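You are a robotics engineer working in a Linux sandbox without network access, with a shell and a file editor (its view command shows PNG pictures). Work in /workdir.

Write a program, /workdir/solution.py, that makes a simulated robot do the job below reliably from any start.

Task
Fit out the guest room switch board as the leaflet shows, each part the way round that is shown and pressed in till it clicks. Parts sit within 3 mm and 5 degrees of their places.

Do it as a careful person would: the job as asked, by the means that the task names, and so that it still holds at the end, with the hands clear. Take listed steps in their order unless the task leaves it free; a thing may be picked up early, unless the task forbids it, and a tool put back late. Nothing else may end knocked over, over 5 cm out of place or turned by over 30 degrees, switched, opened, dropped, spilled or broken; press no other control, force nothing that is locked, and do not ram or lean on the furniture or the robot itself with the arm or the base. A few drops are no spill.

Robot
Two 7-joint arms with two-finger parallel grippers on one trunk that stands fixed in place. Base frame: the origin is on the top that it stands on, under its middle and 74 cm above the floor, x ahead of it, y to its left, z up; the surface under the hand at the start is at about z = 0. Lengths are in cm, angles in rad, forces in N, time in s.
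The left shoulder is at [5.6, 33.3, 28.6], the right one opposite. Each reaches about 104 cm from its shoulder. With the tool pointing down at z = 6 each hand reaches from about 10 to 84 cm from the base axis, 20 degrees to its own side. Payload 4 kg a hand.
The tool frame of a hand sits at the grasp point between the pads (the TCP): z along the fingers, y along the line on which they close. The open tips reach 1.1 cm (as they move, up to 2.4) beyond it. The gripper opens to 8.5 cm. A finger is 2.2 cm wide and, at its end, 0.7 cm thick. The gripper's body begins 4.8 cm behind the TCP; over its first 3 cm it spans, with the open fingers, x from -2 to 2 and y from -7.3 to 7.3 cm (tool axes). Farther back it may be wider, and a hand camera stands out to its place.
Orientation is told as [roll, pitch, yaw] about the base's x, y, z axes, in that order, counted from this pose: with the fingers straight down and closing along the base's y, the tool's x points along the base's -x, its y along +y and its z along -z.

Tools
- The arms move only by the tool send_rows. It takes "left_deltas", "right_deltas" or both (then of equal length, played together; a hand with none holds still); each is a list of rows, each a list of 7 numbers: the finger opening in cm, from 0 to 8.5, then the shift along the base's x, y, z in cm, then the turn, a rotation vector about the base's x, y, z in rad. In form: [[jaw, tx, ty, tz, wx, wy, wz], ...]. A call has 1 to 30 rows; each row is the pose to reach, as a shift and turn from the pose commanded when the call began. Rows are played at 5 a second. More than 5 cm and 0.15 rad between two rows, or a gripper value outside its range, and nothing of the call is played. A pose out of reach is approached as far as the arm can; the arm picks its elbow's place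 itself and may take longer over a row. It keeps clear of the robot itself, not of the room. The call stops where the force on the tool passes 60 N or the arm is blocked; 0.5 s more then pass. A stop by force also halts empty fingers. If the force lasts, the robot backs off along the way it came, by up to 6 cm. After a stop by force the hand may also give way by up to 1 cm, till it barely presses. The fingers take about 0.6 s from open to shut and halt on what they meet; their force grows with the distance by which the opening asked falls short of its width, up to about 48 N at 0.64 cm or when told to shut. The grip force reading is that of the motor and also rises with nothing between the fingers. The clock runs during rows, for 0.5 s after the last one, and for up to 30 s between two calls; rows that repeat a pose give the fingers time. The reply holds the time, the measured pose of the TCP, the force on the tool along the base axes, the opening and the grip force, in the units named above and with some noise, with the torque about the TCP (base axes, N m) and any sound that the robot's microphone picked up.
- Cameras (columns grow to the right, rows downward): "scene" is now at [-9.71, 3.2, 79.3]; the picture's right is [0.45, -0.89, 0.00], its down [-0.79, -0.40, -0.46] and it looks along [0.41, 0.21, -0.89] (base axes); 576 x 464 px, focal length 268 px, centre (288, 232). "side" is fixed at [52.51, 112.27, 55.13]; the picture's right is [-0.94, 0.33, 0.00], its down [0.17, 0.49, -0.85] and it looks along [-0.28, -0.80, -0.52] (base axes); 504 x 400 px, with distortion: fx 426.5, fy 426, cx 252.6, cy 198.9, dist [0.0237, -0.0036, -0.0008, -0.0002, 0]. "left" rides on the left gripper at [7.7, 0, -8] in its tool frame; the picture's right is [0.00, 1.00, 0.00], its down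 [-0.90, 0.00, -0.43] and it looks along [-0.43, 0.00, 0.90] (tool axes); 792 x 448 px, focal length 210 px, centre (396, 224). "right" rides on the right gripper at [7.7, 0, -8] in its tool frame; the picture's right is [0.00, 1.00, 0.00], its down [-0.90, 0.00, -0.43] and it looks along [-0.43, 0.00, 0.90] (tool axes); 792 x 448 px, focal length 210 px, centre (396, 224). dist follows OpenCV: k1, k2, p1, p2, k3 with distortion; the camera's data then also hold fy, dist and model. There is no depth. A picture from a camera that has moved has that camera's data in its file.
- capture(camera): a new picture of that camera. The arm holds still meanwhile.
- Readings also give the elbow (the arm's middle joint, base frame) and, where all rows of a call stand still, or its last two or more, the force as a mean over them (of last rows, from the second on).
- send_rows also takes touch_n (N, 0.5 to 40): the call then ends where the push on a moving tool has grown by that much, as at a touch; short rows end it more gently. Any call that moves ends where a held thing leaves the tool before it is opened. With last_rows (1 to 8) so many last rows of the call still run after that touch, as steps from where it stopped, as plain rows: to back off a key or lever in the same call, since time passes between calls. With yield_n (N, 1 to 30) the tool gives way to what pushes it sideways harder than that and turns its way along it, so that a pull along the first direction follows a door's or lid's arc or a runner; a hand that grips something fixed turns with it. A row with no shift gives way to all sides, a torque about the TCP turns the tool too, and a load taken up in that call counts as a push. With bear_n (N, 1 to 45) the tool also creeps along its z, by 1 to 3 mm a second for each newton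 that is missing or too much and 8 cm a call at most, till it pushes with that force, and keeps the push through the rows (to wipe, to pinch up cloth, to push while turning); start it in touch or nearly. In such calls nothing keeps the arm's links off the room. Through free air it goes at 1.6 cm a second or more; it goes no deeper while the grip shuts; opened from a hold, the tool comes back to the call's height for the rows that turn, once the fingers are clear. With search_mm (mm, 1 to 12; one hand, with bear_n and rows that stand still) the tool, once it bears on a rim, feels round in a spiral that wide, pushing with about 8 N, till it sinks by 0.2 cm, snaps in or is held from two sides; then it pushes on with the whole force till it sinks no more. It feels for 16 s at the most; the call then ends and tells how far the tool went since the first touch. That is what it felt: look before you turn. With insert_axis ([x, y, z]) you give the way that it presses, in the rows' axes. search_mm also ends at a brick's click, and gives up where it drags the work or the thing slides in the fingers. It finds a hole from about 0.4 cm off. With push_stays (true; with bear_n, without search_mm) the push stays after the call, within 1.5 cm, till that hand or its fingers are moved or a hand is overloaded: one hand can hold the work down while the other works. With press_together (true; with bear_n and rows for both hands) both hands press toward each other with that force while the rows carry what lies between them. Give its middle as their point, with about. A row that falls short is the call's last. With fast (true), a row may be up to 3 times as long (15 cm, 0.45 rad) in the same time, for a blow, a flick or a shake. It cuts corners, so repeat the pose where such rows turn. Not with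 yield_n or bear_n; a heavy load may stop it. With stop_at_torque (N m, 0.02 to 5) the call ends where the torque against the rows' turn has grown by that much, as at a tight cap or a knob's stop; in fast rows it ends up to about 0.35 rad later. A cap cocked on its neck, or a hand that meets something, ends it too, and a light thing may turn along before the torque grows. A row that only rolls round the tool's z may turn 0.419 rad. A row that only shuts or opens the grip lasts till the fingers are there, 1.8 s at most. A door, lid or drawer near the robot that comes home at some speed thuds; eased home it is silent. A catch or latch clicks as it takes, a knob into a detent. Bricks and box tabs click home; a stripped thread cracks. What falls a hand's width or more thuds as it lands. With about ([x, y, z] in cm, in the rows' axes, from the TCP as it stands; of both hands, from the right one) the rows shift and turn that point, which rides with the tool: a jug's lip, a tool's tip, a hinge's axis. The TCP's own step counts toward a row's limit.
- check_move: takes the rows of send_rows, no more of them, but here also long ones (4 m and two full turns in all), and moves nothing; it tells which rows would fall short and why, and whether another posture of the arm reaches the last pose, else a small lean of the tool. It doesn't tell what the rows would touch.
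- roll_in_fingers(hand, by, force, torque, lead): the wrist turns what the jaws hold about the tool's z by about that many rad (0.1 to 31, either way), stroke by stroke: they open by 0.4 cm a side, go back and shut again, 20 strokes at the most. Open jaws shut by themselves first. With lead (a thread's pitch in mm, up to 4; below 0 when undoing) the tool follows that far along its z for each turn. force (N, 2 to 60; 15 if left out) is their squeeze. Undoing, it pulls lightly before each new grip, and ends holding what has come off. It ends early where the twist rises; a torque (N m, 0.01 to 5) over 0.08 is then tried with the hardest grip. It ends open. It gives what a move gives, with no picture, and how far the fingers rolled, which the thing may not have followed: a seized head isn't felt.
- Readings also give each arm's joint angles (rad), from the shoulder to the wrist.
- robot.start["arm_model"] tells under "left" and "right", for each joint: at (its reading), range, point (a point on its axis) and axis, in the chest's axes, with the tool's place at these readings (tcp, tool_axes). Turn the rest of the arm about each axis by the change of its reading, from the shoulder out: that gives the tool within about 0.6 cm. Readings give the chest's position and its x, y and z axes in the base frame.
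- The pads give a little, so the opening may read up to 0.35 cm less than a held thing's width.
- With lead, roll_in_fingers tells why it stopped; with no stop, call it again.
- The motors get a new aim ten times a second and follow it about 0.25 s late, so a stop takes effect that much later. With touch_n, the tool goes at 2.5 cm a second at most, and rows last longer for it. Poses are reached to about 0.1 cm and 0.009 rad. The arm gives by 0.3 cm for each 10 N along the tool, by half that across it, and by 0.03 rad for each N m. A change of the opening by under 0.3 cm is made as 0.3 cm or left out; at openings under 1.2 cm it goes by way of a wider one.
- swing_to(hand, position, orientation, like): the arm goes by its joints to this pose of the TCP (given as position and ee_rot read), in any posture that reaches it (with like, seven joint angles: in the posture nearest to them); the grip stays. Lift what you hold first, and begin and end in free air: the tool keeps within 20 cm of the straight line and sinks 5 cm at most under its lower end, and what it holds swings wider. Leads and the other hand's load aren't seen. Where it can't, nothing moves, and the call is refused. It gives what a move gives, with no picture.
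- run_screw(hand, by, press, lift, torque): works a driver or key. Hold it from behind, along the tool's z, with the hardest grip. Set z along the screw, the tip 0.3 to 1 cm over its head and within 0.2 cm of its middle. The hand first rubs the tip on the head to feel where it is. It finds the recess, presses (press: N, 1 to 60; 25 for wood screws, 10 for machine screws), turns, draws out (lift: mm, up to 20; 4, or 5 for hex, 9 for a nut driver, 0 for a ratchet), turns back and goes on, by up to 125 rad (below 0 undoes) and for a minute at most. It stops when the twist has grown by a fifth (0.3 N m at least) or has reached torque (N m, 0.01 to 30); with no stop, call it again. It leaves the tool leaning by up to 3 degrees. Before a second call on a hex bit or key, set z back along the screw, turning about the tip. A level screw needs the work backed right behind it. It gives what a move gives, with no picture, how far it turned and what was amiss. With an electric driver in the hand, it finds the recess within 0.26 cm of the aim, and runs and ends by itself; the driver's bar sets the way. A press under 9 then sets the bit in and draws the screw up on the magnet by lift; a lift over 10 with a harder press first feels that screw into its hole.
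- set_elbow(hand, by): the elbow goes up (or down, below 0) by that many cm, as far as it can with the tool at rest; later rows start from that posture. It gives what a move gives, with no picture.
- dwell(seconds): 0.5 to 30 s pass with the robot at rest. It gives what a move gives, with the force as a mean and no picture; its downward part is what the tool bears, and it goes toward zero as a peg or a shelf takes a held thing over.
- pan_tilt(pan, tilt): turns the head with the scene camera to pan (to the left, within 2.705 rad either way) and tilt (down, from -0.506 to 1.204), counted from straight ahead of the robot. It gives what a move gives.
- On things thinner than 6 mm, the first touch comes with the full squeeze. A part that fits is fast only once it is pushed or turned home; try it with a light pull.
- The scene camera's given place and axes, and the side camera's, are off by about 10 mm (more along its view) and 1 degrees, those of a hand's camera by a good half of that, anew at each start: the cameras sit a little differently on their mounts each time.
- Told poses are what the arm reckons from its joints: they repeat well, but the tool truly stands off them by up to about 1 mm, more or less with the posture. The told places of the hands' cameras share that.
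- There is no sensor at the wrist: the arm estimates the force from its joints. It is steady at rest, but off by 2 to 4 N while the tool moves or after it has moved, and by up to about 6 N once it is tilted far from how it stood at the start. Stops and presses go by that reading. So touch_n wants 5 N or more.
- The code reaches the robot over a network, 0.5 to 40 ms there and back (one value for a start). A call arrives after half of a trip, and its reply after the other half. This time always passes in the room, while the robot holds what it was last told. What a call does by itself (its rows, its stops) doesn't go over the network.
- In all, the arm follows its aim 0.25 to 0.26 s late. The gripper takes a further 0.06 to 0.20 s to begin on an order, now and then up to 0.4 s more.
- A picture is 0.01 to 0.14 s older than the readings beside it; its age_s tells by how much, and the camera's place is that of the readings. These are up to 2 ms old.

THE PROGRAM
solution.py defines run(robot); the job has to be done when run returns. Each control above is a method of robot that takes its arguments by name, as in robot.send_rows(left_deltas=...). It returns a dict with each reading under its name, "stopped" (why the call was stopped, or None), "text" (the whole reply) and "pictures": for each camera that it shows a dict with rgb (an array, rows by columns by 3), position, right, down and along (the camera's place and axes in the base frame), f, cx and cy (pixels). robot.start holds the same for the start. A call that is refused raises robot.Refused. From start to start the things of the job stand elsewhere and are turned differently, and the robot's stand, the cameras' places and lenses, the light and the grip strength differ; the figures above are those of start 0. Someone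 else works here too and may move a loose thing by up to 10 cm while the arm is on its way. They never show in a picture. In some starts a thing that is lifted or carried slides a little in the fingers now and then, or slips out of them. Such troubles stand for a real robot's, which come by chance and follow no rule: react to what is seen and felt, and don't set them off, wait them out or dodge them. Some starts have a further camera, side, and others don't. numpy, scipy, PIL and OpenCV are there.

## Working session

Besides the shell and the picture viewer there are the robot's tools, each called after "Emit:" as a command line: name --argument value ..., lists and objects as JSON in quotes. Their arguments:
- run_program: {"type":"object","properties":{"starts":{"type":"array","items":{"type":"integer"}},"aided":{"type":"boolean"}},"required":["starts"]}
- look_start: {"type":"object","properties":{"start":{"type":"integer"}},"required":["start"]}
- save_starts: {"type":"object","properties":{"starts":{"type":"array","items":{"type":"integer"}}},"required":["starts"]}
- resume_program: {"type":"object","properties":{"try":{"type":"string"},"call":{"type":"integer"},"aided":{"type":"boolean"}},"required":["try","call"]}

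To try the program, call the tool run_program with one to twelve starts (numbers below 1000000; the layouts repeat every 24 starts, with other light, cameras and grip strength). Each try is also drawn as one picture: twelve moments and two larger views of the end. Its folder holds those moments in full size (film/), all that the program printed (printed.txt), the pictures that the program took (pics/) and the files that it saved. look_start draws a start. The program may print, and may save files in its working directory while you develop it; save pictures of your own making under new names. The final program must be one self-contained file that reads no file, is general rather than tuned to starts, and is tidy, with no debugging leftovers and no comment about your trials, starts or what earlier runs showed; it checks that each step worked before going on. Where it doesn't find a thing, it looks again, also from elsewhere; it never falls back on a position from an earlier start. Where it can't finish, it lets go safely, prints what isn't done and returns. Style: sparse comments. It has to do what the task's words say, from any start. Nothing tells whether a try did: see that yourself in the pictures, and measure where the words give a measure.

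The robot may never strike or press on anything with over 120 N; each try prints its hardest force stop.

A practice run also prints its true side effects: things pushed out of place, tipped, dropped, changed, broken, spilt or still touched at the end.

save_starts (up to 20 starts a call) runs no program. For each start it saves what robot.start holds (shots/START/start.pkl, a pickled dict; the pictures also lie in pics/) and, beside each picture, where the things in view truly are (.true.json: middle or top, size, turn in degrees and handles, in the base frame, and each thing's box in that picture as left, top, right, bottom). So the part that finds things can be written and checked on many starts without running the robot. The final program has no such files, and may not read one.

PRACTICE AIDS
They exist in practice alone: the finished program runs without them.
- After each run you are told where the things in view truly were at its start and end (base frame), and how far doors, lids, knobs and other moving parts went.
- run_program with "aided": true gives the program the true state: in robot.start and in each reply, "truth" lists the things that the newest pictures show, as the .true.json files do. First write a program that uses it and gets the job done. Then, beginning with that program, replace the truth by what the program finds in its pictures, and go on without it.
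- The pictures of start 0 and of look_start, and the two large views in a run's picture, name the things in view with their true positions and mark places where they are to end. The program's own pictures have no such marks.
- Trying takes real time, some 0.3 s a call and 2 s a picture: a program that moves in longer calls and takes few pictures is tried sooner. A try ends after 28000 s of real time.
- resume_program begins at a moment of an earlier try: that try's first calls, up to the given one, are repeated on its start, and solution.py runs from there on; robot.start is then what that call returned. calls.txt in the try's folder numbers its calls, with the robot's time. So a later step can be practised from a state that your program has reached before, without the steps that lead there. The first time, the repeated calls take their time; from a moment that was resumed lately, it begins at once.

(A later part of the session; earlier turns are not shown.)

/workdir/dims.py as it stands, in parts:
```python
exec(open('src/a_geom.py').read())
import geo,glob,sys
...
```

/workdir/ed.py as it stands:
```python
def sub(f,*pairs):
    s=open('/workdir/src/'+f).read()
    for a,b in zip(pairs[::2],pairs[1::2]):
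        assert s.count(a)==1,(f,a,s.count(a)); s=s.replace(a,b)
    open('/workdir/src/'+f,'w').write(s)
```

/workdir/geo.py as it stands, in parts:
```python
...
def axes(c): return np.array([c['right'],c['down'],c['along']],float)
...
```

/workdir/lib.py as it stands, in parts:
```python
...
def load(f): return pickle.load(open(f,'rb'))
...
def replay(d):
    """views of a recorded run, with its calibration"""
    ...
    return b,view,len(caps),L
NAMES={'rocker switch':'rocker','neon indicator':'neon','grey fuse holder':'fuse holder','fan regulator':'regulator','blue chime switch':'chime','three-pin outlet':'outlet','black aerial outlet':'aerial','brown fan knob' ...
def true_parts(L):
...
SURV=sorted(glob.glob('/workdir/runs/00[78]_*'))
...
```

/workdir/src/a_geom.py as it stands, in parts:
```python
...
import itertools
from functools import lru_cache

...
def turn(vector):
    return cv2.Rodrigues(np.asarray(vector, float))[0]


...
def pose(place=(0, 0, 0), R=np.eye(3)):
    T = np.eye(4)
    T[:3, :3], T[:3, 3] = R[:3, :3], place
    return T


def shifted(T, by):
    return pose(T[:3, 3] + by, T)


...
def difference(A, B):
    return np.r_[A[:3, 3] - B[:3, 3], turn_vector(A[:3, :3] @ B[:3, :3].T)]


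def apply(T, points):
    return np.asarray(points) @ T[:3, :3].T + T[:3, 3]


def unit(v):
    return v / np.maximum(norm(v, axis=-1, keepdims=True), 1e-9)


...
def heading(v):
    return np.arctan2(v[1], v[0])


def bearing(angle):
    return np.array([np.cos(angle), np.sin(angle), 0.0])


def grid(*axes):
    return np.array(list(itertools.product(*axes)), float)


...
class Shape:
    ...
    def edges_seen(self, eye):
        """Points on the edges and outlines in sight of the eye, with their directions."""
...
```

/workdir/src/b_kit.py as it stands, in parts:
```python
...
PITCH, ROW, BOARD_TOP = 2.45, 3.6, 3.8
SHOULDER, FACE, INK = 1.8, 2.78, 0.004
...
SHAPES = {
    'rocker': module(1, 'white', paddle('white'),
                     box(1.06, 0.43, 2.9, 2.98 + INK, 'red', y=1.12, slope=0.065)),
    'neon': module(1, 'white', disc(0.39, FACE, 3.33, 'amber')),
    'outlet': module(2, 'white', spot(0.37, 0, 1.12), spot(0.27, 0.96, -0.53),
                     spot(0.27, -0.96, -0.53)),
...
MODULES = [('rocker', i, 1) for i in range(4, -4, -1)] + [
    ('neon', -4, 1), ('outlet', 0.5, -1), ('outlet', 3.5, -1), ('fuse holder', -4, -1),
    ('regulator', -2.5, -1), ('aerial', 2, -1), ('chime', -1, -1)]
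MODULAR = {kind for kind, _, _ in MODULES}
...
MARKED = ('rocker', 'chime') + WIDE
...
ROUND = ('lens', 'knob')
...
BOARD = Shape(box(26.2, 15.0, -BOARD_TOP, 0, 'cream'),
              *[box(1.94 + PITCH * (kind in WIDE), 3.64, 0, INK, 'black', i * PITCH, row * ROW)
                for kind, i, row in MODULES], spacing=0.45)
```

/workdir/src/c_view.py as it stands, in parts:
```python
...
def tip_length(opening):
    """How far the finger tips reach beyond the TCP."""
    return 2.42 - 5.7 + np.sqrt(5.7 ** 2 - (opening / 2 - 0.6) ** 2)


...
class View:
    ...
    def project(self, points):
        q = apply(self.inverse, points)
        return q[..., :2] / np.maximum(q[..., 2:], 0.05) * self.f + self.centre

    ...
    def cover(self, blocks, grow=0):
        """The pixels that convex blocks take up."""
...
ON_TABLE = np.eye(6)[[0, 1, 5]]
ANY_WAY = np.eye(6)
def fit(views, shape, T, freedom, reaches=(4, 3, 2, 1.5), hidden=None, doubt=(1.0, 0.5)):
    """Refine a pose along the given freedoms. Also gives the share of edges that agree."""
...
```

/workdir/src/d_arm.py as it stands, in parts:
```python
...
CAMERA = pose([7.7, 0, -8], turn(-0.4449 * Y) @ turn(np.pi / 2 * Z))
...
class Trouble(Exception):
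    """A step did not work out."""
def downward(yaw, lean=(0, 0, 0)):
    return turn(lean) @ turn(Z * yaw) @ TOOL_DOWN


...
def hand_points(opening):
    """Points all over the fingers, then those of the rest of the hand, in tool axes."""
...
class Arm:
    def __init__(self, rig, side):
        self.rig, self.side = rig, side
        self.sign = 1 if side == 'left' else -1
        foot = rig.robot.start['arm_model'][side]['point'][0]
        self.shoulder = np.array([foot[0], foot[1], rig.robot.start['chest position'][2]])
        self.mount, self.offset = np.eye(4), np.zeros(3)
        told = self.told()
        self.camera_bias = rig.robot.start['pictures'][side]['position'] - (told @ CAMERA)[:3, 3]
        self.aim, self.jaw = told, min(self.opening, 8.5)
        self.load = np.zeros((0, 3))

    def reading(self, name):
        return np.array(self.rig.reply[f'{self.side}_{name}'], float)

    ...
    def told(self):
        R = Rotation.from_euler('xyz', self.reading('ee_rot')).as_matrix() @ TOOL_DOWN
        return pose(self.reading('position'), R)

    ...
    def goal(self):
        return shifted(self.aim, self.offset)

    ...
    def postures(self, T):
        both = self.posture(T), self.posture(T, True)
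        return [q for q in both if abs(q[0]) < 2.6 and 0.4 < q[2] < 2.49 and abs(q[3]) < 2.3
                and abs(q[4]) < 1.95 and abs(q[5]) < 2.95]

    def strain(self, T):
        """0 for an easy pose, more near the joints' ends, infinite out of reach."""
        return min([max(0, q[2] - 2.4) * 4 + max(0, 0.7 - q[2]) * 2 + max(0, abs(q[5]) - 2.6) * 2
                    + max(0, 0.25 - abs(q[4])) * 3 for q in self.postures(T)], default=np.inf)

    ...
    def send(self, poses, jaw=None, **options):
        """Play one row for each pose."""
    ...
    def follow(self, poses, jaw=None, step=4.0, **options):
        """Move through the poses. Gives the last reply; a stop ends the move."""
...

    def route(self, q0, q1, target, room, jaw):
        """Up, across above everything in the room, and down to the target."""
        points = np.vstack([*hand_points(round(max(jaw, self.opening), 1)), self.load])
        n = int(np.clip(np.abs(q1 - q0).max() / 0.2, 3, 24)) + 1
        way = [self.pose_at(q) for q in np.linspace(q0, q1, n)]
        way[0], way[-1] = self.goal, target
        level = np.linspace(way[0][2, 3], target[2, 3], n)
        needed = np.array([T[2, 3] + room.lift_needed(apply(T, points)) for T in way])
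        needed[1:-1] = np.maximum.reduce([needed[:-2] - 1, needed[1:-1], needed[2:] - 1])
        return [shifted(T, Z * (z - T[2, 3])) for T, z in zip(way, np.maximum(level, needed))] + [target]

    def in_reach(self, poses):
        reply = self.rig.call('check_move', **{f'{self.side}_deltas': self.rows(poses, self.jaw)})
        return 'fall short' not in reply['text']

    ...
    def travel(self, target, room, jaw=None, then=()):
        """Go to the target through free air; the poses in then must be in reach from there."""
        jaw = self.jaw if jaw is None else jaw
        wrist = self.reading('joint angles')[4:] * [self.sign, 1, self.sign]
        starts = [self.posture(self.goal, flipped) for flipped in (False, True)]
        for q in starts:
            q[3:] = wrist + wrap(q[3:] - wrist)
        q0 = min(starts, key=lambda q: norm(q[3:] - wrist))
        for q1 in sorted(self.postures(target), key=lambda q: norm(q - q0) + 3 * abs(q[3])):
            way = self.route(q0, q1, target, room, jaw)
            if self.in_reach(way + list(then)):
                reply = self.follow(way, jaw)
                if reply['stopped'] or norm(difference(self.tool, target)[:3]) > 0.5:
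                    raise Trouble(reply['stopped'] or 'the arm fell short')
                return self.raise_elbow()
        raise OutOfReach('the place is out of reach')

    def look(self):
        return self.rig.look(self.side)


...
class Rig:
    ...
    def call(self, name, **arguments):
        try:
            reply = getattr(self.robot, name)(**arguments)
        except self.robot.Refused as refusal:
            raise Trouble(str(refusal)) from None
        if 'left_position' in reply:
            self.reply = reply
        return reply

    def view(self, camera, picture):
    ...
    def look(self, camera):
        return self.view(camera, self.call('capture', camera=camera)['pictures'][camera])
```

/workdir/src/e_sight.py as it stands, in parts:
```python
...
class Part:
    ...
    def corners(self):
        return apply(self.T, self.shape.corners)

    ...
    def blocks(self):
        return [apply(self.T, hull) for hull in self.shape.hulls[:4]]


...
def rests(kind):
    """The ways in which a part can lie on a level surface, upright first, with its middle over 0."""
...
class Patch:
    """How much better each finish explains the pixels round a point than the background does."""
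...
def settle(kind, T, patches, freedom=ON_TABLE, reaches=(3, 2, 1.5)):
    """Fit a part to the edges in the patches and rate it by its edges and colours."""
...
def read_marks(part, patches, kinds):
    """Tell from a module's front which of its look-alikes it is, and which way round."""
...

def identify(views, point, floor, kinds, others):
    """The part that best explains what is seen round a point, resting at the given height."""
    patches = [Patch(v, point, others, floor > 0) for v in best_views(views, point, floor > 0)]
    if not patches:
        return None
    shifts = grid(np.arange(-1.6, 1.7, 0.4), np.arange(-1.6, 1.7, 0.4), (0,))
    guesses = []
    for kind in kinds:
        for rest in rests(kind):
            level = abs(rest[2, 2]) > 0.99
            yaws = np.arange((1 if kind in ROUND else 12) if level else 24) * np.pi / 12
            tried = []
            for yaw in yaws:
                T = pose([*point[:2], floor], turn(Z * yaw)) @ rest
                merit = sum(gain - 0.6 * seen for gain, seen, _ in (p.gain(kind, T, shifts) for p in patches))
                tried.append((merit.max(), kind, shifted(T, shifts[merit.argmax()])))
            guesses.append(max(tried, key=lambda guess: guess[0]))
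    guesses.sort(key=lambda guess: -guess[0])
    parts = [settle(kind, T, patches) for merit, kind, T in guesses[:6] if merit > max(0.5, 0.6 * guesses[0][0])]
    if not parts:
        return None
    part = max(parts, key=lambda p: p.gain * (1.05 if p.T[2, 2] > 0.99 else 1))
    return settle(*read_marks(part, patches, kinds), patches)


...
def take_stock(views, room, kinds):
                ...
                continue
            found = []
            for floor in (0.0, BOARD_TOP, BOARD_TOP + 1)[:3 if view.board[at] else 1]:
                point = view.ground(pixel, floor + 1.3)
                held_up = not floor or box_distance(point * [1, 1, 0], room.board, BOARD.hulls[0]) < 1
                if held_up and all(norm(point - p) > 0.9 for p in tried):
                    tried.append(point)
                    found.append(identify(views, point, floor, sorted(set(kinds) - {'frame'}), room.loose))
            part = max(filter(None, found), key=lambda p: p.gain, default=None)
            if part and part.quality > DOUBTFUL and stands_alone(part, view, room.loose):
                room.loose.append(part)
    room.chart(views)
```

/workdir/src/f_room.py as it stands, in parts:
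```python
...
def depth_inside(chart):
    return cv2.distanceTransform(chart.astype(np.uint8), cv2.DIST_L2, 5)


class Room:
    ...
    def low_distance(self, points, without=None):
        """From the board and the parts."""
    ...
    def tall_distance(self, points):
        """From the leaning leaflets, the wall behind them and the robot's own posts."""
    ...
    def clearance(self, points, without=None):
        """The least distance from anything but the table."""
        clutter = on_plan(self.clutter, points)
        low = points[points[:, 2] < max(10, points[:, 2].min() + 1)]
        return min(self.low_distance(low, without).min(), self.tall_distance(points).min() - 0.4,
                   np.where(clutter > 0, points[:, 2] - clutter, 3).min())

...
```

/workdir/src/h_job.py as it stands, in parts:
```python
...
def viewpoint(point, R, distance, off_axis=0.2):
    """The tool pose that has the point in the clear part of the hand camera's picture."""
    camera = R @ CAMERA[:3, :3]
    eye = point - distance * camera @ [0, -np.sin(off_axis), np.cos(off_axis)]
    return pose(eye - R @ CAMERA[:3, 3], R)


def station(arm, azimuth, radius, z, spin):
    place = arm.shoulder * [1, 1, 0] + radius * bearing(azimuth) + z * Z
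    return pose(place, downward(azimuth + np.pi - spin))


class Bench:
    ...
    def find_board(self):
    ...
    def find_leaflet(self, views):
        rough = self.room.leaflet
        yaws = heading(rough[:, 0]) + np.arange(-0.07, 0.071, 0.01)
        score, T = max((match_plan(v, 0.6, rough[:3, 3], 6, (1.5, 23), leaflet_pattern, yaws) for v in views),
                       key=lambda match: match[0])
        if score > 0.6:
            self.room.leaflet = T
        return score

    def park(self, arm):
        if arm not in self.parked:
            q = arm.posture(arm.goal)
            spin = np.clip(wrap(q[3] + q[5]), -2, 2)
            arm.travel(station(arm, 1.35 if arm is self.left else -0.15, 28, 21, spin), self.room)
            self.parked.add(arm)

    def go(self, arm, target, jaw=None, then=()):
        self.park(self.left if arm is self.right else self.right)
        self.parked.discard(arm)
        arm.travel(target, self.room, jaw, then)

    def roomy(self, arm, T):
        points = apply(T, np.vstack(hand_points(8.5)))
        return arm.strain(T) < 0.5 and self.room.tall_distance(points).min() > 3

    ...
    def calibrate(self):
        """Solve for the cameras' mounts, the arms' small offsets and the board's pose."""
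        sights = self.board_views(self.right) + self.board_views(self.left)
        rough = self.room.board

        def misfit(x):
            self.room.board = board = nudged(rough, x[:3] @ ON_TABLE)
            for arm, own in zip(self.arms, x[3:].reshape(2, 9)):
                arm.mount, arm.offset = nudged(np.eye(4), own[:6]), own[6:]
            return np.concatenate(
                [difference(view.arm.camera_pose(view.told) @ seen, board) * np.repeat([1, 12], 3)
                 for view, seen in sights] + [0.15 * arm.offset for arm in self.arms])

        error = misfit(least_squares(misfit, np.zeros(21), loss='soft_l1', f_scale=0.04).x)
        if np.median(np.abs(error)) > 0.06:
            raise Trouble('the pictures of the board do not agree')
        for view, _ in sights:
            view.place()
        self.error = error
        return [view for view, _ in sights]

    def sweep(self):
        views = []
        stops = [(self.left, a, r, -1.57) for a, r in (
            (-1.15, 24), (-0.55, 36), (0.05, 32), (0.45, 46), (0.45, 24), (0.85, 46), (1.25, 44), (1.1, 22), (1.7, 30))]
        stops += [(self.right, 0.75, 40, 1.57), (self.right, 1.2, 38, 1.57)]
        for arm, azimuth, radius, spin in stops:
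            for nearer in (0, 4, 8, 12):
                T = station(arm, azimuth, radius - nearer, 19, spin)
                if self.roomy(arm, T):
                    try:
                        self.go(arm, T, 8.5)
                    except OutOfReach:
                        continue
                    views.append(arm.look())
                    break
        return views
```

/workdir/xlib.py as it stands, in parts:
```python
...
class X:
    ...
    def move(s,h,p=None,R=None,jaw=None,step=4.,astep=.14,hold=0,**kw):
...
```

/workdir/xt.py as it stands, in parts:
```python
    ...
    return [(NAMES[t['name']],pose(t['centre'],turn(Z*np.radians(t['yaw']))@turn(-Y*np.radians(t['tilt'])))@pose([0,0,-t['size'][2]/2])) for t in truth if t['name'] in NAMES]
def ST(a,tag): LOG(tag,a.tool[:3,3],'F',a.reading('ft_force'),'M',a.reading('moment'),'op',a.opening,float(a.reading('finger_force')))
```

```bash
cd /workdir && cat > src/g_plan.py <<'E'


# ---------------------------------------------------------------- planning grasps

BACK = 5.0
Plan = namedtuple('Plan', 'cost part arm hold width jaw goal direct')
NO_PLAN = Plan(np.inf, *[None] * 7)


def grip_box(kind):
    """The block of a part that the fingers take: its low and high corner."""
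    hull = SHAPES[kind].hulls[:2][-1]
    return hull.min(0), hull.max(0)


def symmetries(kind):
    count = 12 if kind in ROUND else 1 if kind in MARKED else 2
    return [pose(R=turn(Z * 2 * np.pi * i / count)) for i in range(count)]


def tip_corners(R, opening):
    """The two corners of the finger tips, from the TCP, the lower one first."""
    return sorted(grid((-1.1, 1.1), (0,), (tip_length(opening),)) @ R.T, key=lambda p: p[2])


@lru_cache(None)
def fitting_holds(kind):
    """Grasps with which an upright part can be pushed home: (cost, tool pose in its axes, width)."""
    low, high = grip_box(kind)
    across = 0 if kind == 'frame' else 1
    width, depth = (high - low)[across], high[2] - low[2] - 0.24
    holds = []
    for pitch, flip in grid(np.radians(np.arange(-42, 43, 7)), (0, np.pi)[:1 + (kind in MARKED + ('frame',))]):
        R = downward(flip + np.pi / 2 * (1 - across)) @ turn(Y * pitch)
        lower, upper = tip_corners(R, width)
        slope = max(abs(np.tan(pitch)), 1e-6)
        lead = (min(2.2 * np.cos(pitch), depth / slope) - depth * slope) / 2
        corner = np.r_[(low + high)[:2] / 2, high[2] - depth] - lead * unit((upper - lower) * [1, 1, 0])
        holds += [(4 * pitch ** 2, S @ pose(corner - lower, R), width) for S in symmetries(kind)]
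    return sorted(holds, key=lambda hold: hold[0])


def moving_holds(part):
    """Grasps of a part as it lies, each with a pose in which it can be set down again."""
    low, high = grip_box(part.kind)
    middle, floor = apply(part.T, (low + high) / 2), part.corners[:, 2].min()
    upright = part.T[2, 2] > 0.99
    for angle in np.arange(0, 6.2, np.pi / (12 if part.kind in ROUND else 2)):
        axis = bearing(angle)
        closing = part.T[:3, :3] @ axis
        if abs(closing[2]) > (0.14 if part.kind in ROUND else 0.6) or part.kind == 'frame' and abs(axis[1]) > 0.5:
            continue
        width = (high - low)[0 if part.kind in ROUND else np.abs(axis).argmax()]
        down = unit(closing * closing[2] - Z)
        level = np.column_stack([np.cross(closing, down), closing, down])
        ends = [np.eye(4)] if upright else [
            rest @ pose(R=turn(Z * spin)) for rest in rests(part.kind)
            for spin in np.array([0, np.pi]) + (np.pi / 2 - angle) * (part.kind in ROUND)][1:]
        for pitch in np.radians(np.arange(-56, 57, 7)):
            R = level @ turn(Y * pitch)
            T = pose(middle - R[:, 2] * (tip_length(width) - 0.55), R)
            lowest = apply(T, hand_points(round(width + 0.1, 1))[0])[:, 2].min()
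            hold = inv(part.T) @ shifted(T, Z * max(0, floor + 0.22 - lowest))
            for end in ends:
                lean = np.arccos(-(end @ hold)[2, 2].clip(-1, 1))
                better = end[2, 2] > min(0.99, part.T[2, 2] + 0.3)
                if better and abs(end[2, :3] @ axis) < 0.02 and lean < 1.0:
                    lowest = apply(end @ hold, hand_points(round(width + 0.1, 1))[0])[:, 2].min()
                    cost = pitch ** 2 + lean ** 2 + 2 * abs(closing[2]) + 3 * (1 - end[2, 2])
                    yield cost, hold, width, shifted(end, Z * max(0, 0.12 - lowest))


class Planner:
    def __init__(self, room, arms):
        self.room, self.arms = room, arms
        self.failed = []

    def awkwardness(self, arm, T, jaw, part=None):
        """The cost of bringing the open hand to a pose and away again; infinite if it can't be done."""
        poses = T, T @ pose(-BACK * Z), shifted(T, BACK * Z)
        cost = max(arm.strain(P) for P in poses)
        cost += sum(2.0 for a, F in self.failed if a is arm and norm(difference(F, T) / [8, 8, 8, 1, 1, 1]) < 0.2)
        if cost == np.inf:
            return cost
        fingers, hand = hand_points(round(jaw, 1))
        hand = np.vstack([apply(P, hand) for P in poses])
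        gap = min(self.room.clearance(apply(T, fingers), part), self.room.clearance(hand, part) - 0.5,
                  hand[:, 2].min() - 0.5)
        return cost + max(0, 0.7 - gap) if gap > 0.12 else np.inf

    def pick(self, arm, part, hold, width):
        """The cost of a grasp, and the opening to come with."""
        return min((self.awkwardness(arm, part.T @ hold, width + play, part) + extra, width + play)
                   for play, extra in ((1.4, 0), (0.7, 0.45)))

    def fitting(self, part, seat, best=NO_PLAN):
        """The best way to take a part straight to its seat, if there is one that beats the best so far."""
        if part.T[2, 2] < 0.998:
            return best
        doubt = 3 * max(0, 0.6 - part.quality) + norm(part.middle - seat[:3, 3]) / 300
        for (cost, hold, width), arm in itertools.product(fitting_holds(part.kind), self.arms):
            cost += doubt
            if cost + 0.4 >= best.cost:
                break
            taking, jaw = self.pick(arm, part, hold, width)
            for S in symmetries(part.kind) if cost + taking + 0.4 < best.cost else ():
                total = cost + taking + self.awkwardness(arm, seat @ S @ hold, width + 0.8, part)
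                total += norm(difference(seat @ S, part.T)[3:]) * (0.5 if part.kind == 'frame' else 0.02)
                if total < best.cost:
                    best = Plan(total, part, arm, hold, width, jaw, seat @ S, True)
        return best

    def spots(self, arm, part, seat):
        """Free places on the table to set a part down on, handy ones first."""
        room = self.room
        free = room.bare & (room.low_distance(PLAN + Z, part) > 0.7) & (room.tall_distance(PLAN) > 4)
        space = depth_inside(free) - norm(part.shape.high[:2]) * (0.75 if part.kind == 'frame' else 1)
        radius = norm((PLAN - arm.shoulder)[..., :2], axis=2)
        cost = norm(PLAN - part.middle, axis=2) + norm(PLAN - seat[:3, 3], axis=2)
        cost += 4 * np.abs(radius - np.clip(radius, 29, 64)) - 3 * np.minimum(space, 8)
        cost[space < 3] = np.inf
        for _ in range(8):
            at = np.unravel_index(cost.argmin(), cost.shape)
            if cost[at] == np.inf:
                return
            yield PLAN[at]
            cost[norm(PLAN - PLAN[at], axis=2) < 9] = np.inf

    def setting_down(self, arm, part, hold, width, end, seat, spots, limit=np.inf):
        """The cost and the pose of the best place to leave a part for its next grasp."""
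        options = []
        for (rank, spot), yaw in itertools.product(enumerate(spots), np.arange(12) * np.pi / 6):
            T = pose(spot, turn(Z * yaw)) @ end
            cost = 0.08 * rank + norm(difference(T, part.T)[3:]) * (0.5 if part.kind == 'frame' else 0.1)
            if cost < limit:
                options.append((cost + self.awkwardness(arm, T @ hold, width + 1.2, part), T))
        best, there = (limit, None), Part(part.kind, end)
        there.quality = 1
        for cost, there.T in sorted(options, key=lambda option: option[0])[:30]:
            if cost + 0.6 < best[0]:
                further = min(self.fitting(there, seat).cost, 6) if end[2, 2] > 0.99 else 0.6
                best = min(best, (cost + further, there.T), key=lambda option: option[0])
        return best

    def moving(self, part, seat, best=NO_PLAN):
        """The best way to stand a part up somewhere handier, if there is one that beats the best so far."""
        spots = {arm: list(self.spots(arm, part, seat)) for arm in self.arms}
        tries = Counter()
        for (cost, hold, width, end), arm in itertools.product(
                sorted(moving_holds(part), key=lambda option: option[0]), self.arms):
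            cost += DETOUR + 3 * max(0, 0.6 - part.quality)
            if cost + 0.7 >= best.cost:
                break
            taking, jaw = self.pick(arm, part, hold, width)
            if cost + taking + 0.7 < best.cost and tries[arm] < 4:
                tries[arm] += 1
                further, T = self.setting_down(arm, part, hold, width, end, seat, spots[arm], best.cost - cost - taking)
                if T is not None:
                    best = Plan(cost + taking + further, part, arm, hold, width, jaw, T, False)
        return best

    def plan(self, parts, seat):
        best = NO_PLAN
        for part in parts:
            best = self.fitting(part, seat, best)
        for part in parts:
            if best.cost > DETOUR + 0.7:
                best = self.moving(part, seat, best)
        return best
E
sed -i 's/^BACK = 5.0/BACK, DETOUR = 5.0, 2.6/' src/g_plan.py
cat > src/i_fit.py <<'E'


# ---------------------------------------------------------------- the job

class Fitter(Bench):
    def __init__(self, robot):
        super().__init__(robot)
        self.steps = [(kind, pose([i * PITCH, row * ROW, -SHOULDER])) for kind, i, row in MODULES]
        for kind, host, z in (('carrier', 'fuse holder', 1.9), ('lens', 'neon', 2.8), ('knob', 'regulator', 2.8)):
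            self.steps.append((kind, shifted(dict(self.steps)[host], z * Z)))
        self.steps.append(('frame', np.eye(4)))
        self.planner, self.last_seen = None, {}

    @property
    def wanted(self):
        return Counter(kind for kind, _ in self.steps)

    def take_stock(self, views):
        before = list(self.room.loose)
        take_stock(views, self.room, self.wanted)
        self.last_seen.update({p.kind: p.middle for p in before if p not in self.room.loose})
        for p in before: p in self.room.loose or LOG('  gone', p.kind, p.middle)  #DEV
        for p in self.room.loose: p in before or not before or LOG('  new', p.kind, p.middle, p.T[2, :3], p.quality)  #DEV

    def work(self):
        self.find_board()
        self.find_leaflet(self.calibrate())
        self.planner = Planner(self.room, self.arms)
        views = self.sweep()
        self.find_leaflet(views)
        self.take_stock(views)
        del views
        LOG('stock', dict(self.wanted - Counter(p.kind for p in self.room.loose)), len(self.room.loose))  #DEV
        while self.steps:
            kind, seat = self.steps[0]
            self.fit_one(kind, self.room.board @ seat)
            self.steps.pop(0)

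    def fit_one(self, kind, seat):
        for _ in range(14):
            try:
                if self.attempt(kind, seat):
                    self.room.fitted.append(Part(kind, seat))
                    return
            except Trouble as trouble:
                print(f'{kind}: {trouble}; trying again')
                LOG('TROUBLE', kind, trouble)  #DEV
                self.let_go()
        raise Trouble(f'the {kind} could not be fitted')

    def search(self, kind):
        """Look for a part where it was last seen, at doubtful things, and then everywhere."""
        surplus = Counter(p.kind for p in self.room.loose) - self.wanted
        doubtful = sorted((p for p in self.room.loose if p.kind in surplus), key=lambda p: -p.quality)
        places = [self.last_seen.pop(kind)] if kind in self.last_seen else []
        for place in places + [p.middle for p in doubtful[:4]] + [None]:
            LOG('search', kind, place)  #DEV
            if place is not None:
                self.room.loose = [p for p in self.room.loose if p not in doubtful or norm(p.middle - place) > 1]
            self.take_stock(self.sweep() if place is None else self.look_round(place))
            if any(p.kind == kind for p in self.room.loose):
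                return
        raise Trouble('it is nowhere in sight')

    def attempt(self, kind, seat):
        """Take a part of this kind to its seat, or else a step nearer to it."""
        if all(p.kind != kind for p in self.room.loose):
            self.search(kind)
        plan = self.planner.plan([p for p in self.room.loose if p.kind == kind], seat)
        if plan is NO_PLAN:
            raise Trouble('there is no way to take hold of it')
        arm, part = plan.arm, plan.part
        LOG('PLAN', kind, arm.side, 'direct' if plan.direct else plan.goal[:2, 3], 'cost', plan.cost, 'at', part.middle, 'tilt', np.degrees(np.arccos(-np.clip([(part.T @ plan.hold)[2, 2], (plan.goal @ plan.hold)[2, 2]], -1, 1))).round(), 'jaw', plan.jaw)  #DEV
        if not self.approach(plan):
            return False
        held = self.grasp(plan)
        if plan.direct:
            return self.insert(plan, held)
        self.set_down(arm, part, held, plan.goal)
        return False

    def reach(self, arm, start, end, jaw=None):
        try:
            self.go(arm, start, jaw, [end])
        except OutOfReach:
            self.planner.failed.append((arm, end))
            raise

    def approach(self, plan):
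        """Go near the part and see that it is still there, as it was taken to be."""
        arm, part, expected = plan.arm, plan.part, plan.part.T
        T = expected @ plan.hold
        self.reach(arm, T @ pose(-BACK * Z), T, plan.jaw)
        view = arm.look()
        part.quality = 0
        self.take_stock([view])
        if part not in self.room.loose:
            return False
        others = [p for p in self.room.loose if p is not part]
        if part.kind == 'frame':
            part.T, part.quality = fit([view], part.shape, part.T, ON_TABLE, (6, 4, 3, 2, 1.5))
        else:
            kind, part.T = read_marks(part, [Patch(view, part.middle, others, part.raised)], self.wanted)
            if kind != part.kind:
                self.room.loose = others + [Part(kind, part.T)]
                return False
        LOG('  hover', difference(part.T, expected), 'q', part.quality)  #DEV
        if part.quality < 0.4:
            self.room.loose, self.last_seen[part.kind] = others, part.middle
            return False
        return norm(difference(part.T, expected) * [1, 1, 1, 3, 3, 3]) < 0.6

    def grasp(self, plan):
        """Take the part up. Gives its pose in the tool's axes."""
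        arm, part = plan.arm, plan.part
        T = part.T @ plan.hold
        arm.follow([T], step=1, touch_n=12)
        if norm(difference(arm.tool, T)[:3]) > 0.3:
            self.planner.failed.append((arm, T))
            raise Trouble('the fingers met something on the way down')
        arm.send([T], 0)
        if abs(arm.opening - plan.width) > 0.35:
            LOG('  opening', arm.opening, plan.width)  #DEV
            raise Trouble('the fingers did not close on it')
        view = arm.look()
        sideways = np.r_[unit(np.cross(T[:3, 1], Z)), 0, 0, 0]
        nominal = view.tool @ inv(plan.hold)
        nominal = shifted(nominal, Z * (part.middle - apply(nominal, part.shape.middle))[2])
        seen, agreement = fit([view], part.shape, nominal, sideways[None], (4, 3, 2, 1.5))
        held = inv(view.tool) @ (seen if agreement > 0.45 else nominal)
        LOG('  grasped', 'op', arm.opening - plan.width, 'off', difference(held, inv(plan.hold))[:3], 'ag', agreement)  #DEV
        self.in_hand(view, part, held)  #DEV
        self.room.loose.remove(part)
        arm.part, arm.load = part, apply(held, part.shape.samples[::3, :3])
        arm.move([shifted(T, 2.5 * Z)], step=1)
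        return held

    def in_hand(self, view, part, held):
        T, ag = fit([view], part.shape, view.tool @ held, ANY_WAY, (4, 3, 2, 1.5))  #DEV
        c = pose(np.mean(grip_box(part.kind), 0))  #DEV
        pts = part.shape.edges_seen(apply(inv(T), view.eye))[0]  #DEV
        LOG('  inhand', difference(inv(view.tool) @ T @ c, held @ c), 'ag', ag, 'px', norm(view.project(apply(T, pts)) - view.project(apply(view.tool @ held, pts)), axis=1).mean())  #DEV
        return held

    def set_down(self, arm, part, held, T):
        tool = T @ inv(held)
        self.reach(arm, shifted(tool, 3 * Z), tool)
        held = self.in_hand(arm.look(), part, held)
        arm.follow([shifted(T @ inv(held), -0.05 * Z)], step=0.5, touch_n=8)
        LOG('  set down', difference(arm.tool, T @ inv(held))[:3], arm.reading('ft_force'))  #DEV
        part.T = T
        self.room.loose.append(part)
        arm.release(1.2)

    def push(self, arm, home, entry):
        """Press down till the click. Short of entry over home, it gives up at a light touch."""
        clicks, height = self.rig.clicks, entry + 0.3
        arm.move([shifted(home, height * Z)], step=1)
        rest, force = arm.reading('ft_force')[2], 0
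        while self.rig.clicks == clicks and height > -1:
            height -= 0.45 if force < 6 else 0.2 if force < 30 else 0.12
            reply = arm.send([shifted(home, height * Z)])
            force, above = arm.reading('ft_force')[2] - rest, arm.tool[2, 3] - home[2, 3]
            _S.setdefault('tr', []).append((round(float(above), 2), int(force)))  #DEV
            if reply['stopped'] or force > (15 if entry > 0.5 and above > entry - 0.35 else 46):
                break
        LOG('  push', self.rig.clicks > clicks, _S.pop('tr'), 'side', difference(arm.tool, home)[:2], arm.reading('ft_force')[:2])  #DEV
        return self.rig.clicks > clicks

    def insert(self, plan, held):
        arm, part, seat = plan.arm, plan.part, plan.goal
        entry = SHOULDER if part.kind in MODULAR else 1.0
        home = seat @ inv(held)
        self.reach(arm, shifted(home, (entry + 1.6) * Z), home)
        view = arm.look()
        held = self.in_hand(view, part, held)
        hidden = view.cover([b for p in self.room.fitted for b in p.blocks[p.kind in MODULAR:]]
                            + Part(part.kind, view.tool @ held).blocks, 2)
        board, agreement = fit([view], BOARD, self.room.board, ON_TABLE, hidden=[hidden])
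        error = difference(board @ inv(self.room.board) @ seat, seat)
        LOG('  board', error[[0, 1, 5]], agreement, 'quant', difference(view.tool, arm.tool)[:3])  #DEV
        if agreement > 0.5 and norm(error[:3]) < 0.3:
            seat = shifted(seat, error[:3])
        clicked = self.push(arm, seat @ inv(held), entry)
        arm.look()  #DEV
        arm.release(0.8)
        view = arm.look()
        T, agreement = fit([view], part.shape, seat, ANY_WAY[2:3])
        LOG('  seated', clicked, T[2, 3] - seat[2, 3], agreement)  #DEV
        return True

    def let_go(self):
        for arm in self.arms:
            if arm.part:
                self.last_seen[arm.part.kind] = arm.tool[:3, 3] * [1, 1, 0]
            if arm not in self.parked:
                arm.release(1.4)


def run(robot):
    fitter = Fitter(robot)
    try:
        fitter.work()
    except Trouble as trouble:
        print(f'Stopped: {trouble}. Not fitted: {", ".join(kind for kind, _ in fitter.steps)}.')
    fitter.look_round(fitter.room.board[:3, 3])  #DEV
    for arm in fitter.arms:
        fitter.park(arm)
E
python3 - <<'E'
from ed import sub
sub('a_geom.py',"from functools","from collections import Counter, namedtuple\nfrom functools")
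sub('e_sight.py','''            part = max(filter(None, found), key=lambda p: p.gain, default=None)
''','''            part = max(filter(None, found), key=lambda p: p.gain, default=None)
''','''def identify(views, point, floor, kinds, others):''','''def identify(views, point, floor, kinds, others, again=True):''',
'''    return settle(*read_marks''','''    if again and norm((part.middle - point)[:2]) > 1.4:
        return identify(views, part.middle, floor, kinds, others, False)
    return settle(*read_marks''')
sub('d_arm.py',"        self.load = np.zeros((0, 3))\n","        self.part, self.load = None, np.zeros((0, 3))\n",
'''    def route(self''','''    def move(self, poses, jaw=None, step=4.0):
        """Move through free air."""
        reply = self.follow(poses, jaw, step)
        if reply['stopped'] or norm(difference(self.tool, poses[-1])[:3]) > 0.5:
            raise Trouble(reply['stopped'] or 'the arm fell short')
        if self.part and self.opening < 0.4:
            raise Trouble('it slipped out of the fingers')

    def release(self, play):
        """Ease off, open the fingers a little and lift them clear."""
        self.aim = self.told()
        self.send([self.goal], self.opening + play)
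        self.part, self.load = None, np.zeros((0, 3))
        self.follow([shifted(self.goal, 5 * Z)], step=1.5)

    def route(self''',
'''        needed[1:-1] =''','''        needed[[0, -1]] = np.where(np.isfinite(needed), needed, level)[[0, -1]]
        if needed.max() == np.inf:
            return None
        needed[1:-1] =''',
'''            if self.in_reach(way + list(then)):
                reply = self.follow(way, jaw)
                if reply['stopped'] or norm(difference(self.tool, target)[:3]) > 0.5:
                    raise Trouble(reply['stopped'] or 'the arm fell short')
''','''            way or LOG('  no route')  #DEV
            if way and self.in_reach(way + list(then)):
                self.move(way, jaw)
''','''            self.reply = reply
''','''            self.reply = reply
        self.clicks += any(sound in str(reply.get('heard')) for sound in ('snap', 'click'))
''')
sub('h_job.py','''        arm.travel(target, self.room, jaw, then)
''','''        self.travel(arm, target, jaw, then)

    def travel(self, arm, target, jaw=None, then=()):
        """Go to the target, if need be by way of easy postures."""
        here, there = (heading(T[:3, 3] - arm.shoulder) for T in (arm.goal, target))
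        for azimuth in (here, there):
            try:
                return arm.travel(target, self.room, jaw, then)
            except OutOfReach:
                with suppress(OutOfReach):
                    arm.travel(station(arm, azimuth, 30, 15, 0), self.room)
        arm.travel(target, self.room, jaw, then)
''',"            arm.travel(station(arm, 1.35 if arm is self.left else -0.15, 28, 21, spin), self.room)","            self.travel(arm, station(arm, 1.35 if arm is self.left else -0.15, 28, 21, spin))",
"        self.error = error\n","","        return score\n","",
'''    def sweep(self):''','''    def look_round(self, place, distance=20):
        """Pictures of a place from three sides."""
        views = []
        arms = sorted(self.arms, key=lambda arm: abs(norm((place - arm.shoulder)[:2]) - 42) + 12 * (arm in self.parked))
        for side in (0.5, 2.6, 4.7):
            options = []
            for arm, yaw, (toward, lean) in itertools.product(
                    arms, np.arange(12) * np.pi / 6, grid(np.arange(6) * np.pi / 3, (0.1, 0.35, 0.6))):
                T = viewpoint(place, downward(yaw, lean * bearing(toward)), distance)
                sight = unit(apply(T, CAMERA[:3, 3]) - place)
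                cost = 4 * norm(sight - unit(Z + 0.55 * bearing(side))) + lean + 1.5 * arms.index(arm)
                options.append((cost + 0.15 * norm(difference(T, arm.goal)[3:]), len(options), arm, T))
            for _, _, arm, T in itertools.islice((o for o in sorted(options) if self.roomy(*o[2:])), 3):
                with suppress(OutOfReach):
                    self.go(arm, T, 8.5)
                    views.append(arm.look())
                    break
        return views

    def sweep(self):''')
sub('a_geom.py',"from functools","from contextlib import suppress\nfrom functools")
E
cat >> lib.py <<'E'
_S={}
def LOG(*a): print(*a)
E
cat > t2.py <<'E'
from lib import *
import time,os
for d in SURV:
    f='/tmp/room_'+d.split('/')[-1]
    b,view,n,L=replay(d)
    if not os.path.exists(f):
        V=[view(i) for i in range(10,n)]; b.find_leaflet(V); take_stock(V,b.room,list(SHAPES))
        pickle.dump((b.room.leaflet,b.room.bare,b.room.clutter,[(p.kind,p.T,p.quality) for p in b.room.loose]),open(f,'wb'))
    r=b.room; r.leaflet,r.bare,r.clutter,P=load(f); r.loose=[]
    for k,T,q in P:
        if k=='rocker' and T[2,2]<.5: k='neon'
        p=Part(k,T); p.quality=q; r.loose.append(p)
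    pl=Planner(r,b.arms); F=Fitter(b.rig.robot); out=[]; t=time.time()
    for kind,seat in F.steps:
        seat=r.board@seat; s=kind[:2]
        for _ in range(3):
            p=pl.plan([q for q in r.loose if q.kind==kind],seat)
            if p is NO_PLAN: s+=':NONE'; break
            tl=np.degrees(np.arccos(-np.clip([(p.part.T @ p.hold)[2, 2], (p.goal @ p.hold)[2, 2]], -1, 1))).round().astype(int)
            s+=f":{p.arm.side[0]}{tl[0]}"+('' if p.direct else f'/{tl[1]}m')+(f'({p.cost:.1f})' if p.cost>1.5 else '')
            if p.direct: r.loose.remove(p.part); break
            p.part.T=p.goal
        r.fitted.append(Part(kind,seat)); out.append(s)
    print(d[-8:],r.board[:2,3].round(),round(time.time()-t),' '.join(out))
E
python3 t2.py
```

```text
_start15 [25. 37.] 19 ro:l14 ro:l14 ro:l21 ro:l14 ro:l14 ro:l14 ro:l7 ro:l0 ne:NONE ou:l0/0m(3.3):r7 ou:l35(2.1) fu:l14 re:l0/0m(3.8):l21 ae:l42(2.8) ch:l28(1.7) ca:r35/55m(5.4):l14 le:l0 kn:l35(2.1) fr:r0
_start22 [25. 17.] 2 ro:l0 ro:l0 ro:l7 ro:l0 ro:r7 ro:l7 ro:r14 ro:l28(1.7) ne:l35/47m(4.5):l14 ou:r0 ou:l14 fu:NONE re:r0 ae:l21 ch:l14 ca:NONE le:r0 kn:r0 fr:r0
7_start6 [30. 22.] 3 ro:l0 ro:l0 ro:l0 ro:l7 ro:l7 ro:l35(2.2) ro:r14/14m(3.2):r0 ro:r7/7m(3.7):r0 ne:l28/54m(4.4):l0 ou:r0 ou:l0 fu:r21 re:r0 ae:l7 ch:l14 ca:NONE le:l0 kn:r0 fr:l0
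8_start1 [30. 32.] 2 ro:l0 ro:l0 ro:l0 ro:l0 ro:l0 ro:l0 ro:l7 ro:l21 ne:l42/40m(4.2):l0 ou:r14 ou:l7 fu:l14 re:l21 ae:l35(2.1) ch:l28(1.6) ca:NONE le:l0 kn:l14 fr:l0
_start10 [30. 32.] 4 ro:l0 ro:l0 ro:l0 ro:l0 ro:l0 ro:l35(2.3) ro:l21/21m(3.6):l0 ro:l28/28m(3.9):l0 ne:l42/40m(4.1):l0 ou:l28(1.9) ou:l0/0m(3.0):r0 fu:l14 re:l21 ae:l14 ch:l28(1.7) ca:NONE le:r21 kn:l14 fr:r0
_start12 [30. 32.] 12 ro:l0 ro:l0 ro:l0 ro:l0 ro:l0 ro:l0 ro:l0 ro:l21/21m(3.6):l0 ne:l28/54m(4.3):l0 ou:r0 ou:l14 fu:l14 re:r14 ae:l14 ch:l28/28m(5.0):l28(1.6) ca:l49/41m(4.9):l14 le:r21 kn:l35(3.2) fr:l0
8_start2 [30. 22.] 2 ro:l0 ro:l0 ro:l7 ro:l0 ro:l0 ro:l0 ro:r21 ro:l35(2.0) ne:NONE ou:r0 ou:l0 fu:r21 re:r7 ae:l7 ch:l14 ca:l42/48m(4.6):r0 le:l0 kn:r0 fr:l0
_start20 [30. 32.] 3 ro:l0 ro:l0 ro:l0 ro:l0 ro:l14 ro:l35(2.0) ro:l0/0m(3.1):l0 ro:r7/7m(3.1):l0 ne:NONE ou:r0 ou:l7 fu:l14 re:l21 ae:l14 ch:l28(1.7) ca:NONE le:l14 kn:r21 fr:l0
8_start8 [30. 22.] 7 ro:l0 ro:l0 ro:l0 ro:l0 ro:l0 ro:r21 ro:l21 ro:l35(2.3) ne:l42/40m(4.3):l0 ou:r0 ou:l0 fu:l28(1.6) re:r0 ae:l7 ch:l7/7m(3.6):l14 ca:l42/48m(4.7):r0 le:l0 kn:r7 fr:l7
8_start9 [30. 32.] 2 ro:l0 ro:l0 ro:l0 ro:l0 ro:l0 ro:l0 ro:l7 ro:l35(2.2) ne:NONE ou:r7 ou:l14 fu:l14 re:l0/0m(3.4):r14 ae:l14 ch:l28(1.7) ca:NONE le:l0 kn:r14 fr:l0
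```

```bash
cd /workdir && python3 - <<'E'
from ed import sub
sub('g_plan.py','''        for pitch in np.radians(np.arange(-56, 57, 7)):
            R = level @ turn(Y * pitch)
            T = pose(middle - R[:, 2] * (tip_length(width) - 0.55), R)
            lowest = apply(T, hand_points(round(width + 0.1, 1))[0])[:, 2].min()
            hold = inv(part.T) @ shifted(T, Z * max(0, floor + 0.22 - lowest))
            for end in ends:
                lean = np.arccos(-(end @ hold)[2, 2].clip(-1, 1))
                better = end[2, 2] > min(0.99, part.T[2, 2] + 0.3)
                if better and abs(end[2, :3] @ axis) < 0.02 and lean < 1.0:
                    lowest = apply(end @ hold, hand_points(round(width + 0.1, 1))[0])[:, 2].min()
                    cost = pitch ** 2 + lean ** 2 + 2 * abs(closing[2]) + 3 * (1 - end[2, 2])
                    yield cost, hold, width, shifted(end, Z * max(0, 0.12 - lowest))
''','''        ends = [end for end in ends if abs(end[2, :3] @ axis) < 0.02 and end[2, 2] > part.T[2, 2] - 0.3]
        fingers = hand_points(round(width + 0.1, 1))[0]
        edge = np.abs(level[:, 0] @ part.T[:3, :3]) @ (high - low) / 2 - 0.15
        offsets = (0,) if part.kind in ROUND + ('frame',) else (0, -edge, edge)
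        for pitch, offset in grid(np.radians(np.arange(-56, 57, 7)), offsets):
            R = level @ turn(Y * pitch)
            T = pose(middle + offset * level[:, 0] - R[:, 2] * (tip_length(width) - 0.55), R)
            hold = inv(part.T) @ shifted(T, Z * max(0, floor + 0.22 - apply(T, fingers)[:, 2].min()))
            for end in ends:
                lean = np.arccos(-(end @ hold)[2, 2].clip(-1, 1))
                if lean < 1.0 and not (offset and (abs(pitch) > 0.5 or abs(lean - abs(pitch)) > 0.3)):
                    cost = pitch ** 2 + lean ** 2 + 2 * abs(closing[2]) + 2 * (1 - end[2, 2]) + bool(offset)
                    drop = max(0, 0.12 - apply(end @ hold, fingers)[:, 2].min())
                    yield cost + drop, hold, width, shifted(end, Z * drop)
''','''                further = min(self.fitting(there, seat).cost, 6) if end[2, 2] > 0.99 else 0.6
                best = min(best, (cost + further, there.T), key=lambda option: option[0])
        return best
''','''                best = min(best, (cost + self.next_cost(there, seat), there.T), key=lambda option: option[0])
        return best

    def next_cost(self, part, seat):
        """The cost of fitting a part from where it lies, or of the grasp that turns it further up."""
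        if part.T[2, 2] > 0.99:
            return self.fitting(part, seat, NO_PLAN._replace(cost=6)).cost
        holds = [h for h in moving_holds(part) if h[3][2, 2] > part.T[2, 2] + 0.3]
        return min([6] + [self.pick(arm, part, hold, width)[0] for arm in self.arms
                          for _, hold, width, _ in sorted(holds, key=lambda h: h[0])[:3]])
''','''            if cost + taking + 0.7 < best.cost and tries[arm] < 4:
                tries[arm] += 1
''','''            if cost + taking + 0.7 < best.cost and tries[arm, round(end[2, 2])] < 3:
                tries[arm, round(end[2, 2])] += 1
''')
E
python3 t2.py
```

```text
_start15 [25. 37.] 17 ro:l14 ro:l14 ro:l21 ro:l14 ro:l14 ro:l14 ro:l7 ro:l0 ne:l0/0m(4.9):l28/54m(4.5):l0 ou:l0/0m(3.3):r7 ou:l35(2.1) fu:l14 re:l0/0m(3.8):l21 ae:l42(2.8) ch:l28(1.7) ca:r35/55m(5.4):l14 le:l0 kn:l35(2.1) fr:r0
_start22 [25. 17.] 3 ro:l0 ro:l0 ro:l7 ro:l0 ro:r7 ro:l7 ro:r14 ro:l28(1.7) ne:l35/47m(4.5):l14 ou:r0 ou:l14 fu:r0/0m(4.4):r0 re:r0 ae:l21 ch:l14 ca:NONE le:r0 kn:r0 fr:r0
7_start6 [30. 22.] 4 ro:l0 ro:l0 ro:l0 ro:l7 ro:l7 ro:l35(2.2) ro:r14/14m(3.2):r0 ro:r7/7m(3.7):r0 ne:l28/54m(4.4):l0 ou:r0 ou:l0 fu:r21 re:r0 ae:l7 ch:l14 ca:l0/0m(4.9):r42/48m(4.7):r0 le:l0 kn:r0 fr:l0
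8_start1 [30. 32.] 4 ro:l0 ro:l0 ro:l0 ro:l0 ro:l0 ro:l0 ro:l7 ro:l21 ne:l42/40m(4.2):l0 ou:r14 ou:l7 fu:l14 re:l21 ae:l35(2.1) ch:l28(1.6) ca:l0/0m(4.6):l49/41m(4.8):l14 le:l0 kn:l14 fr:l0
_start10 [30. 32.] 4 ro:l0 ro:l0 ro:l0 ro:l0 ro:l0 ro:l35(2.3) ro:l21/21m(3.6):l0 ro:l28/28m(3.9):l0 ne:l42/40m(4.1):l0 ou:l28(1.9) ou:l0/0m(3.0):r0 fu:l14 re:l21 ae:l14 ch:l28(1.7) ca:NONE le:r21 kn:l14 fr:r0
_start12 [30. 32.] 11 ro:l0 ro:l0 ro:l0 ro:l0 ro:l0 ro:l0 ro:l0 ro:l21/21m(3.6):l0 ne:l28/54m(4.3):l0 ou:r0 ou:l14 fu:l14 re:r14 ae:l14 ch:l28/28m(5.0):l28(1.6) ca:l49/41m(4.9):l14 le:r21 kn:l35(3.2) fr:l0
8_start2 [30. 22.] 2 ro:l0 ro:l0 ro:l7 ro:l0 ro:l0 ro:l0 ro:r21 ro:l35(2.0) ne:l0/0m(4.7):l42/40m(4.5):l0 ou:r0 ou:l0 fu:r21 re:r7 ae:l7 ch:l14 ca:l42/48m(4.6):r0 le:l0 kn:r0 fr:l0
_start20 [30. 32.] 5 ro:l0 ro:l0 ro:l0 ro:l0 ro:l14 ro:l35(2.0) ro:l0/0m(3.1):l0 ro:r7/7m(3.1):l0 ne:l0/0m(4.9):l35/47m(5.0):l0 ou:r0 ou:l7 fu:l14 re:l21 ae:l14 ch:l28(1.7) ca:l0/0m(5.2):l42/48m(4.9):l14 le:l14 kn:r21 fr:l0
8_start8 [30. 22.] 6 ro:l0 ro:l0 ro:l0 ro:l0 ro:l0 ro:r21 ro:l21 ro:l35(2.3) ne:l42/40m(4.3):l0 ou:r0 ou:l0 fu:l28(1.6) re:r0 ae:l7 ch:l0/0m(3.6):l14 ca:l42/48m(4.7):r0 le:l0 kn:r7 fr:l7
8_start9 [30. 32.] 6 ro:l0 ro:l0 ro:l0 ro:l0 ro:l0 ro:l0 ro:l7 ro:l35(2.2) ne:l0/0m(4.7):l42/40m(4.5):l0 ou:r7 ou:l14 fu:l14 re:l0/0m(3.4):r14 ae:l14 ch:l28(1.7) ca:r0/0m(5.0):r49/41m(5.1):r21 le:l0 kn:r14 fr:l0
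```

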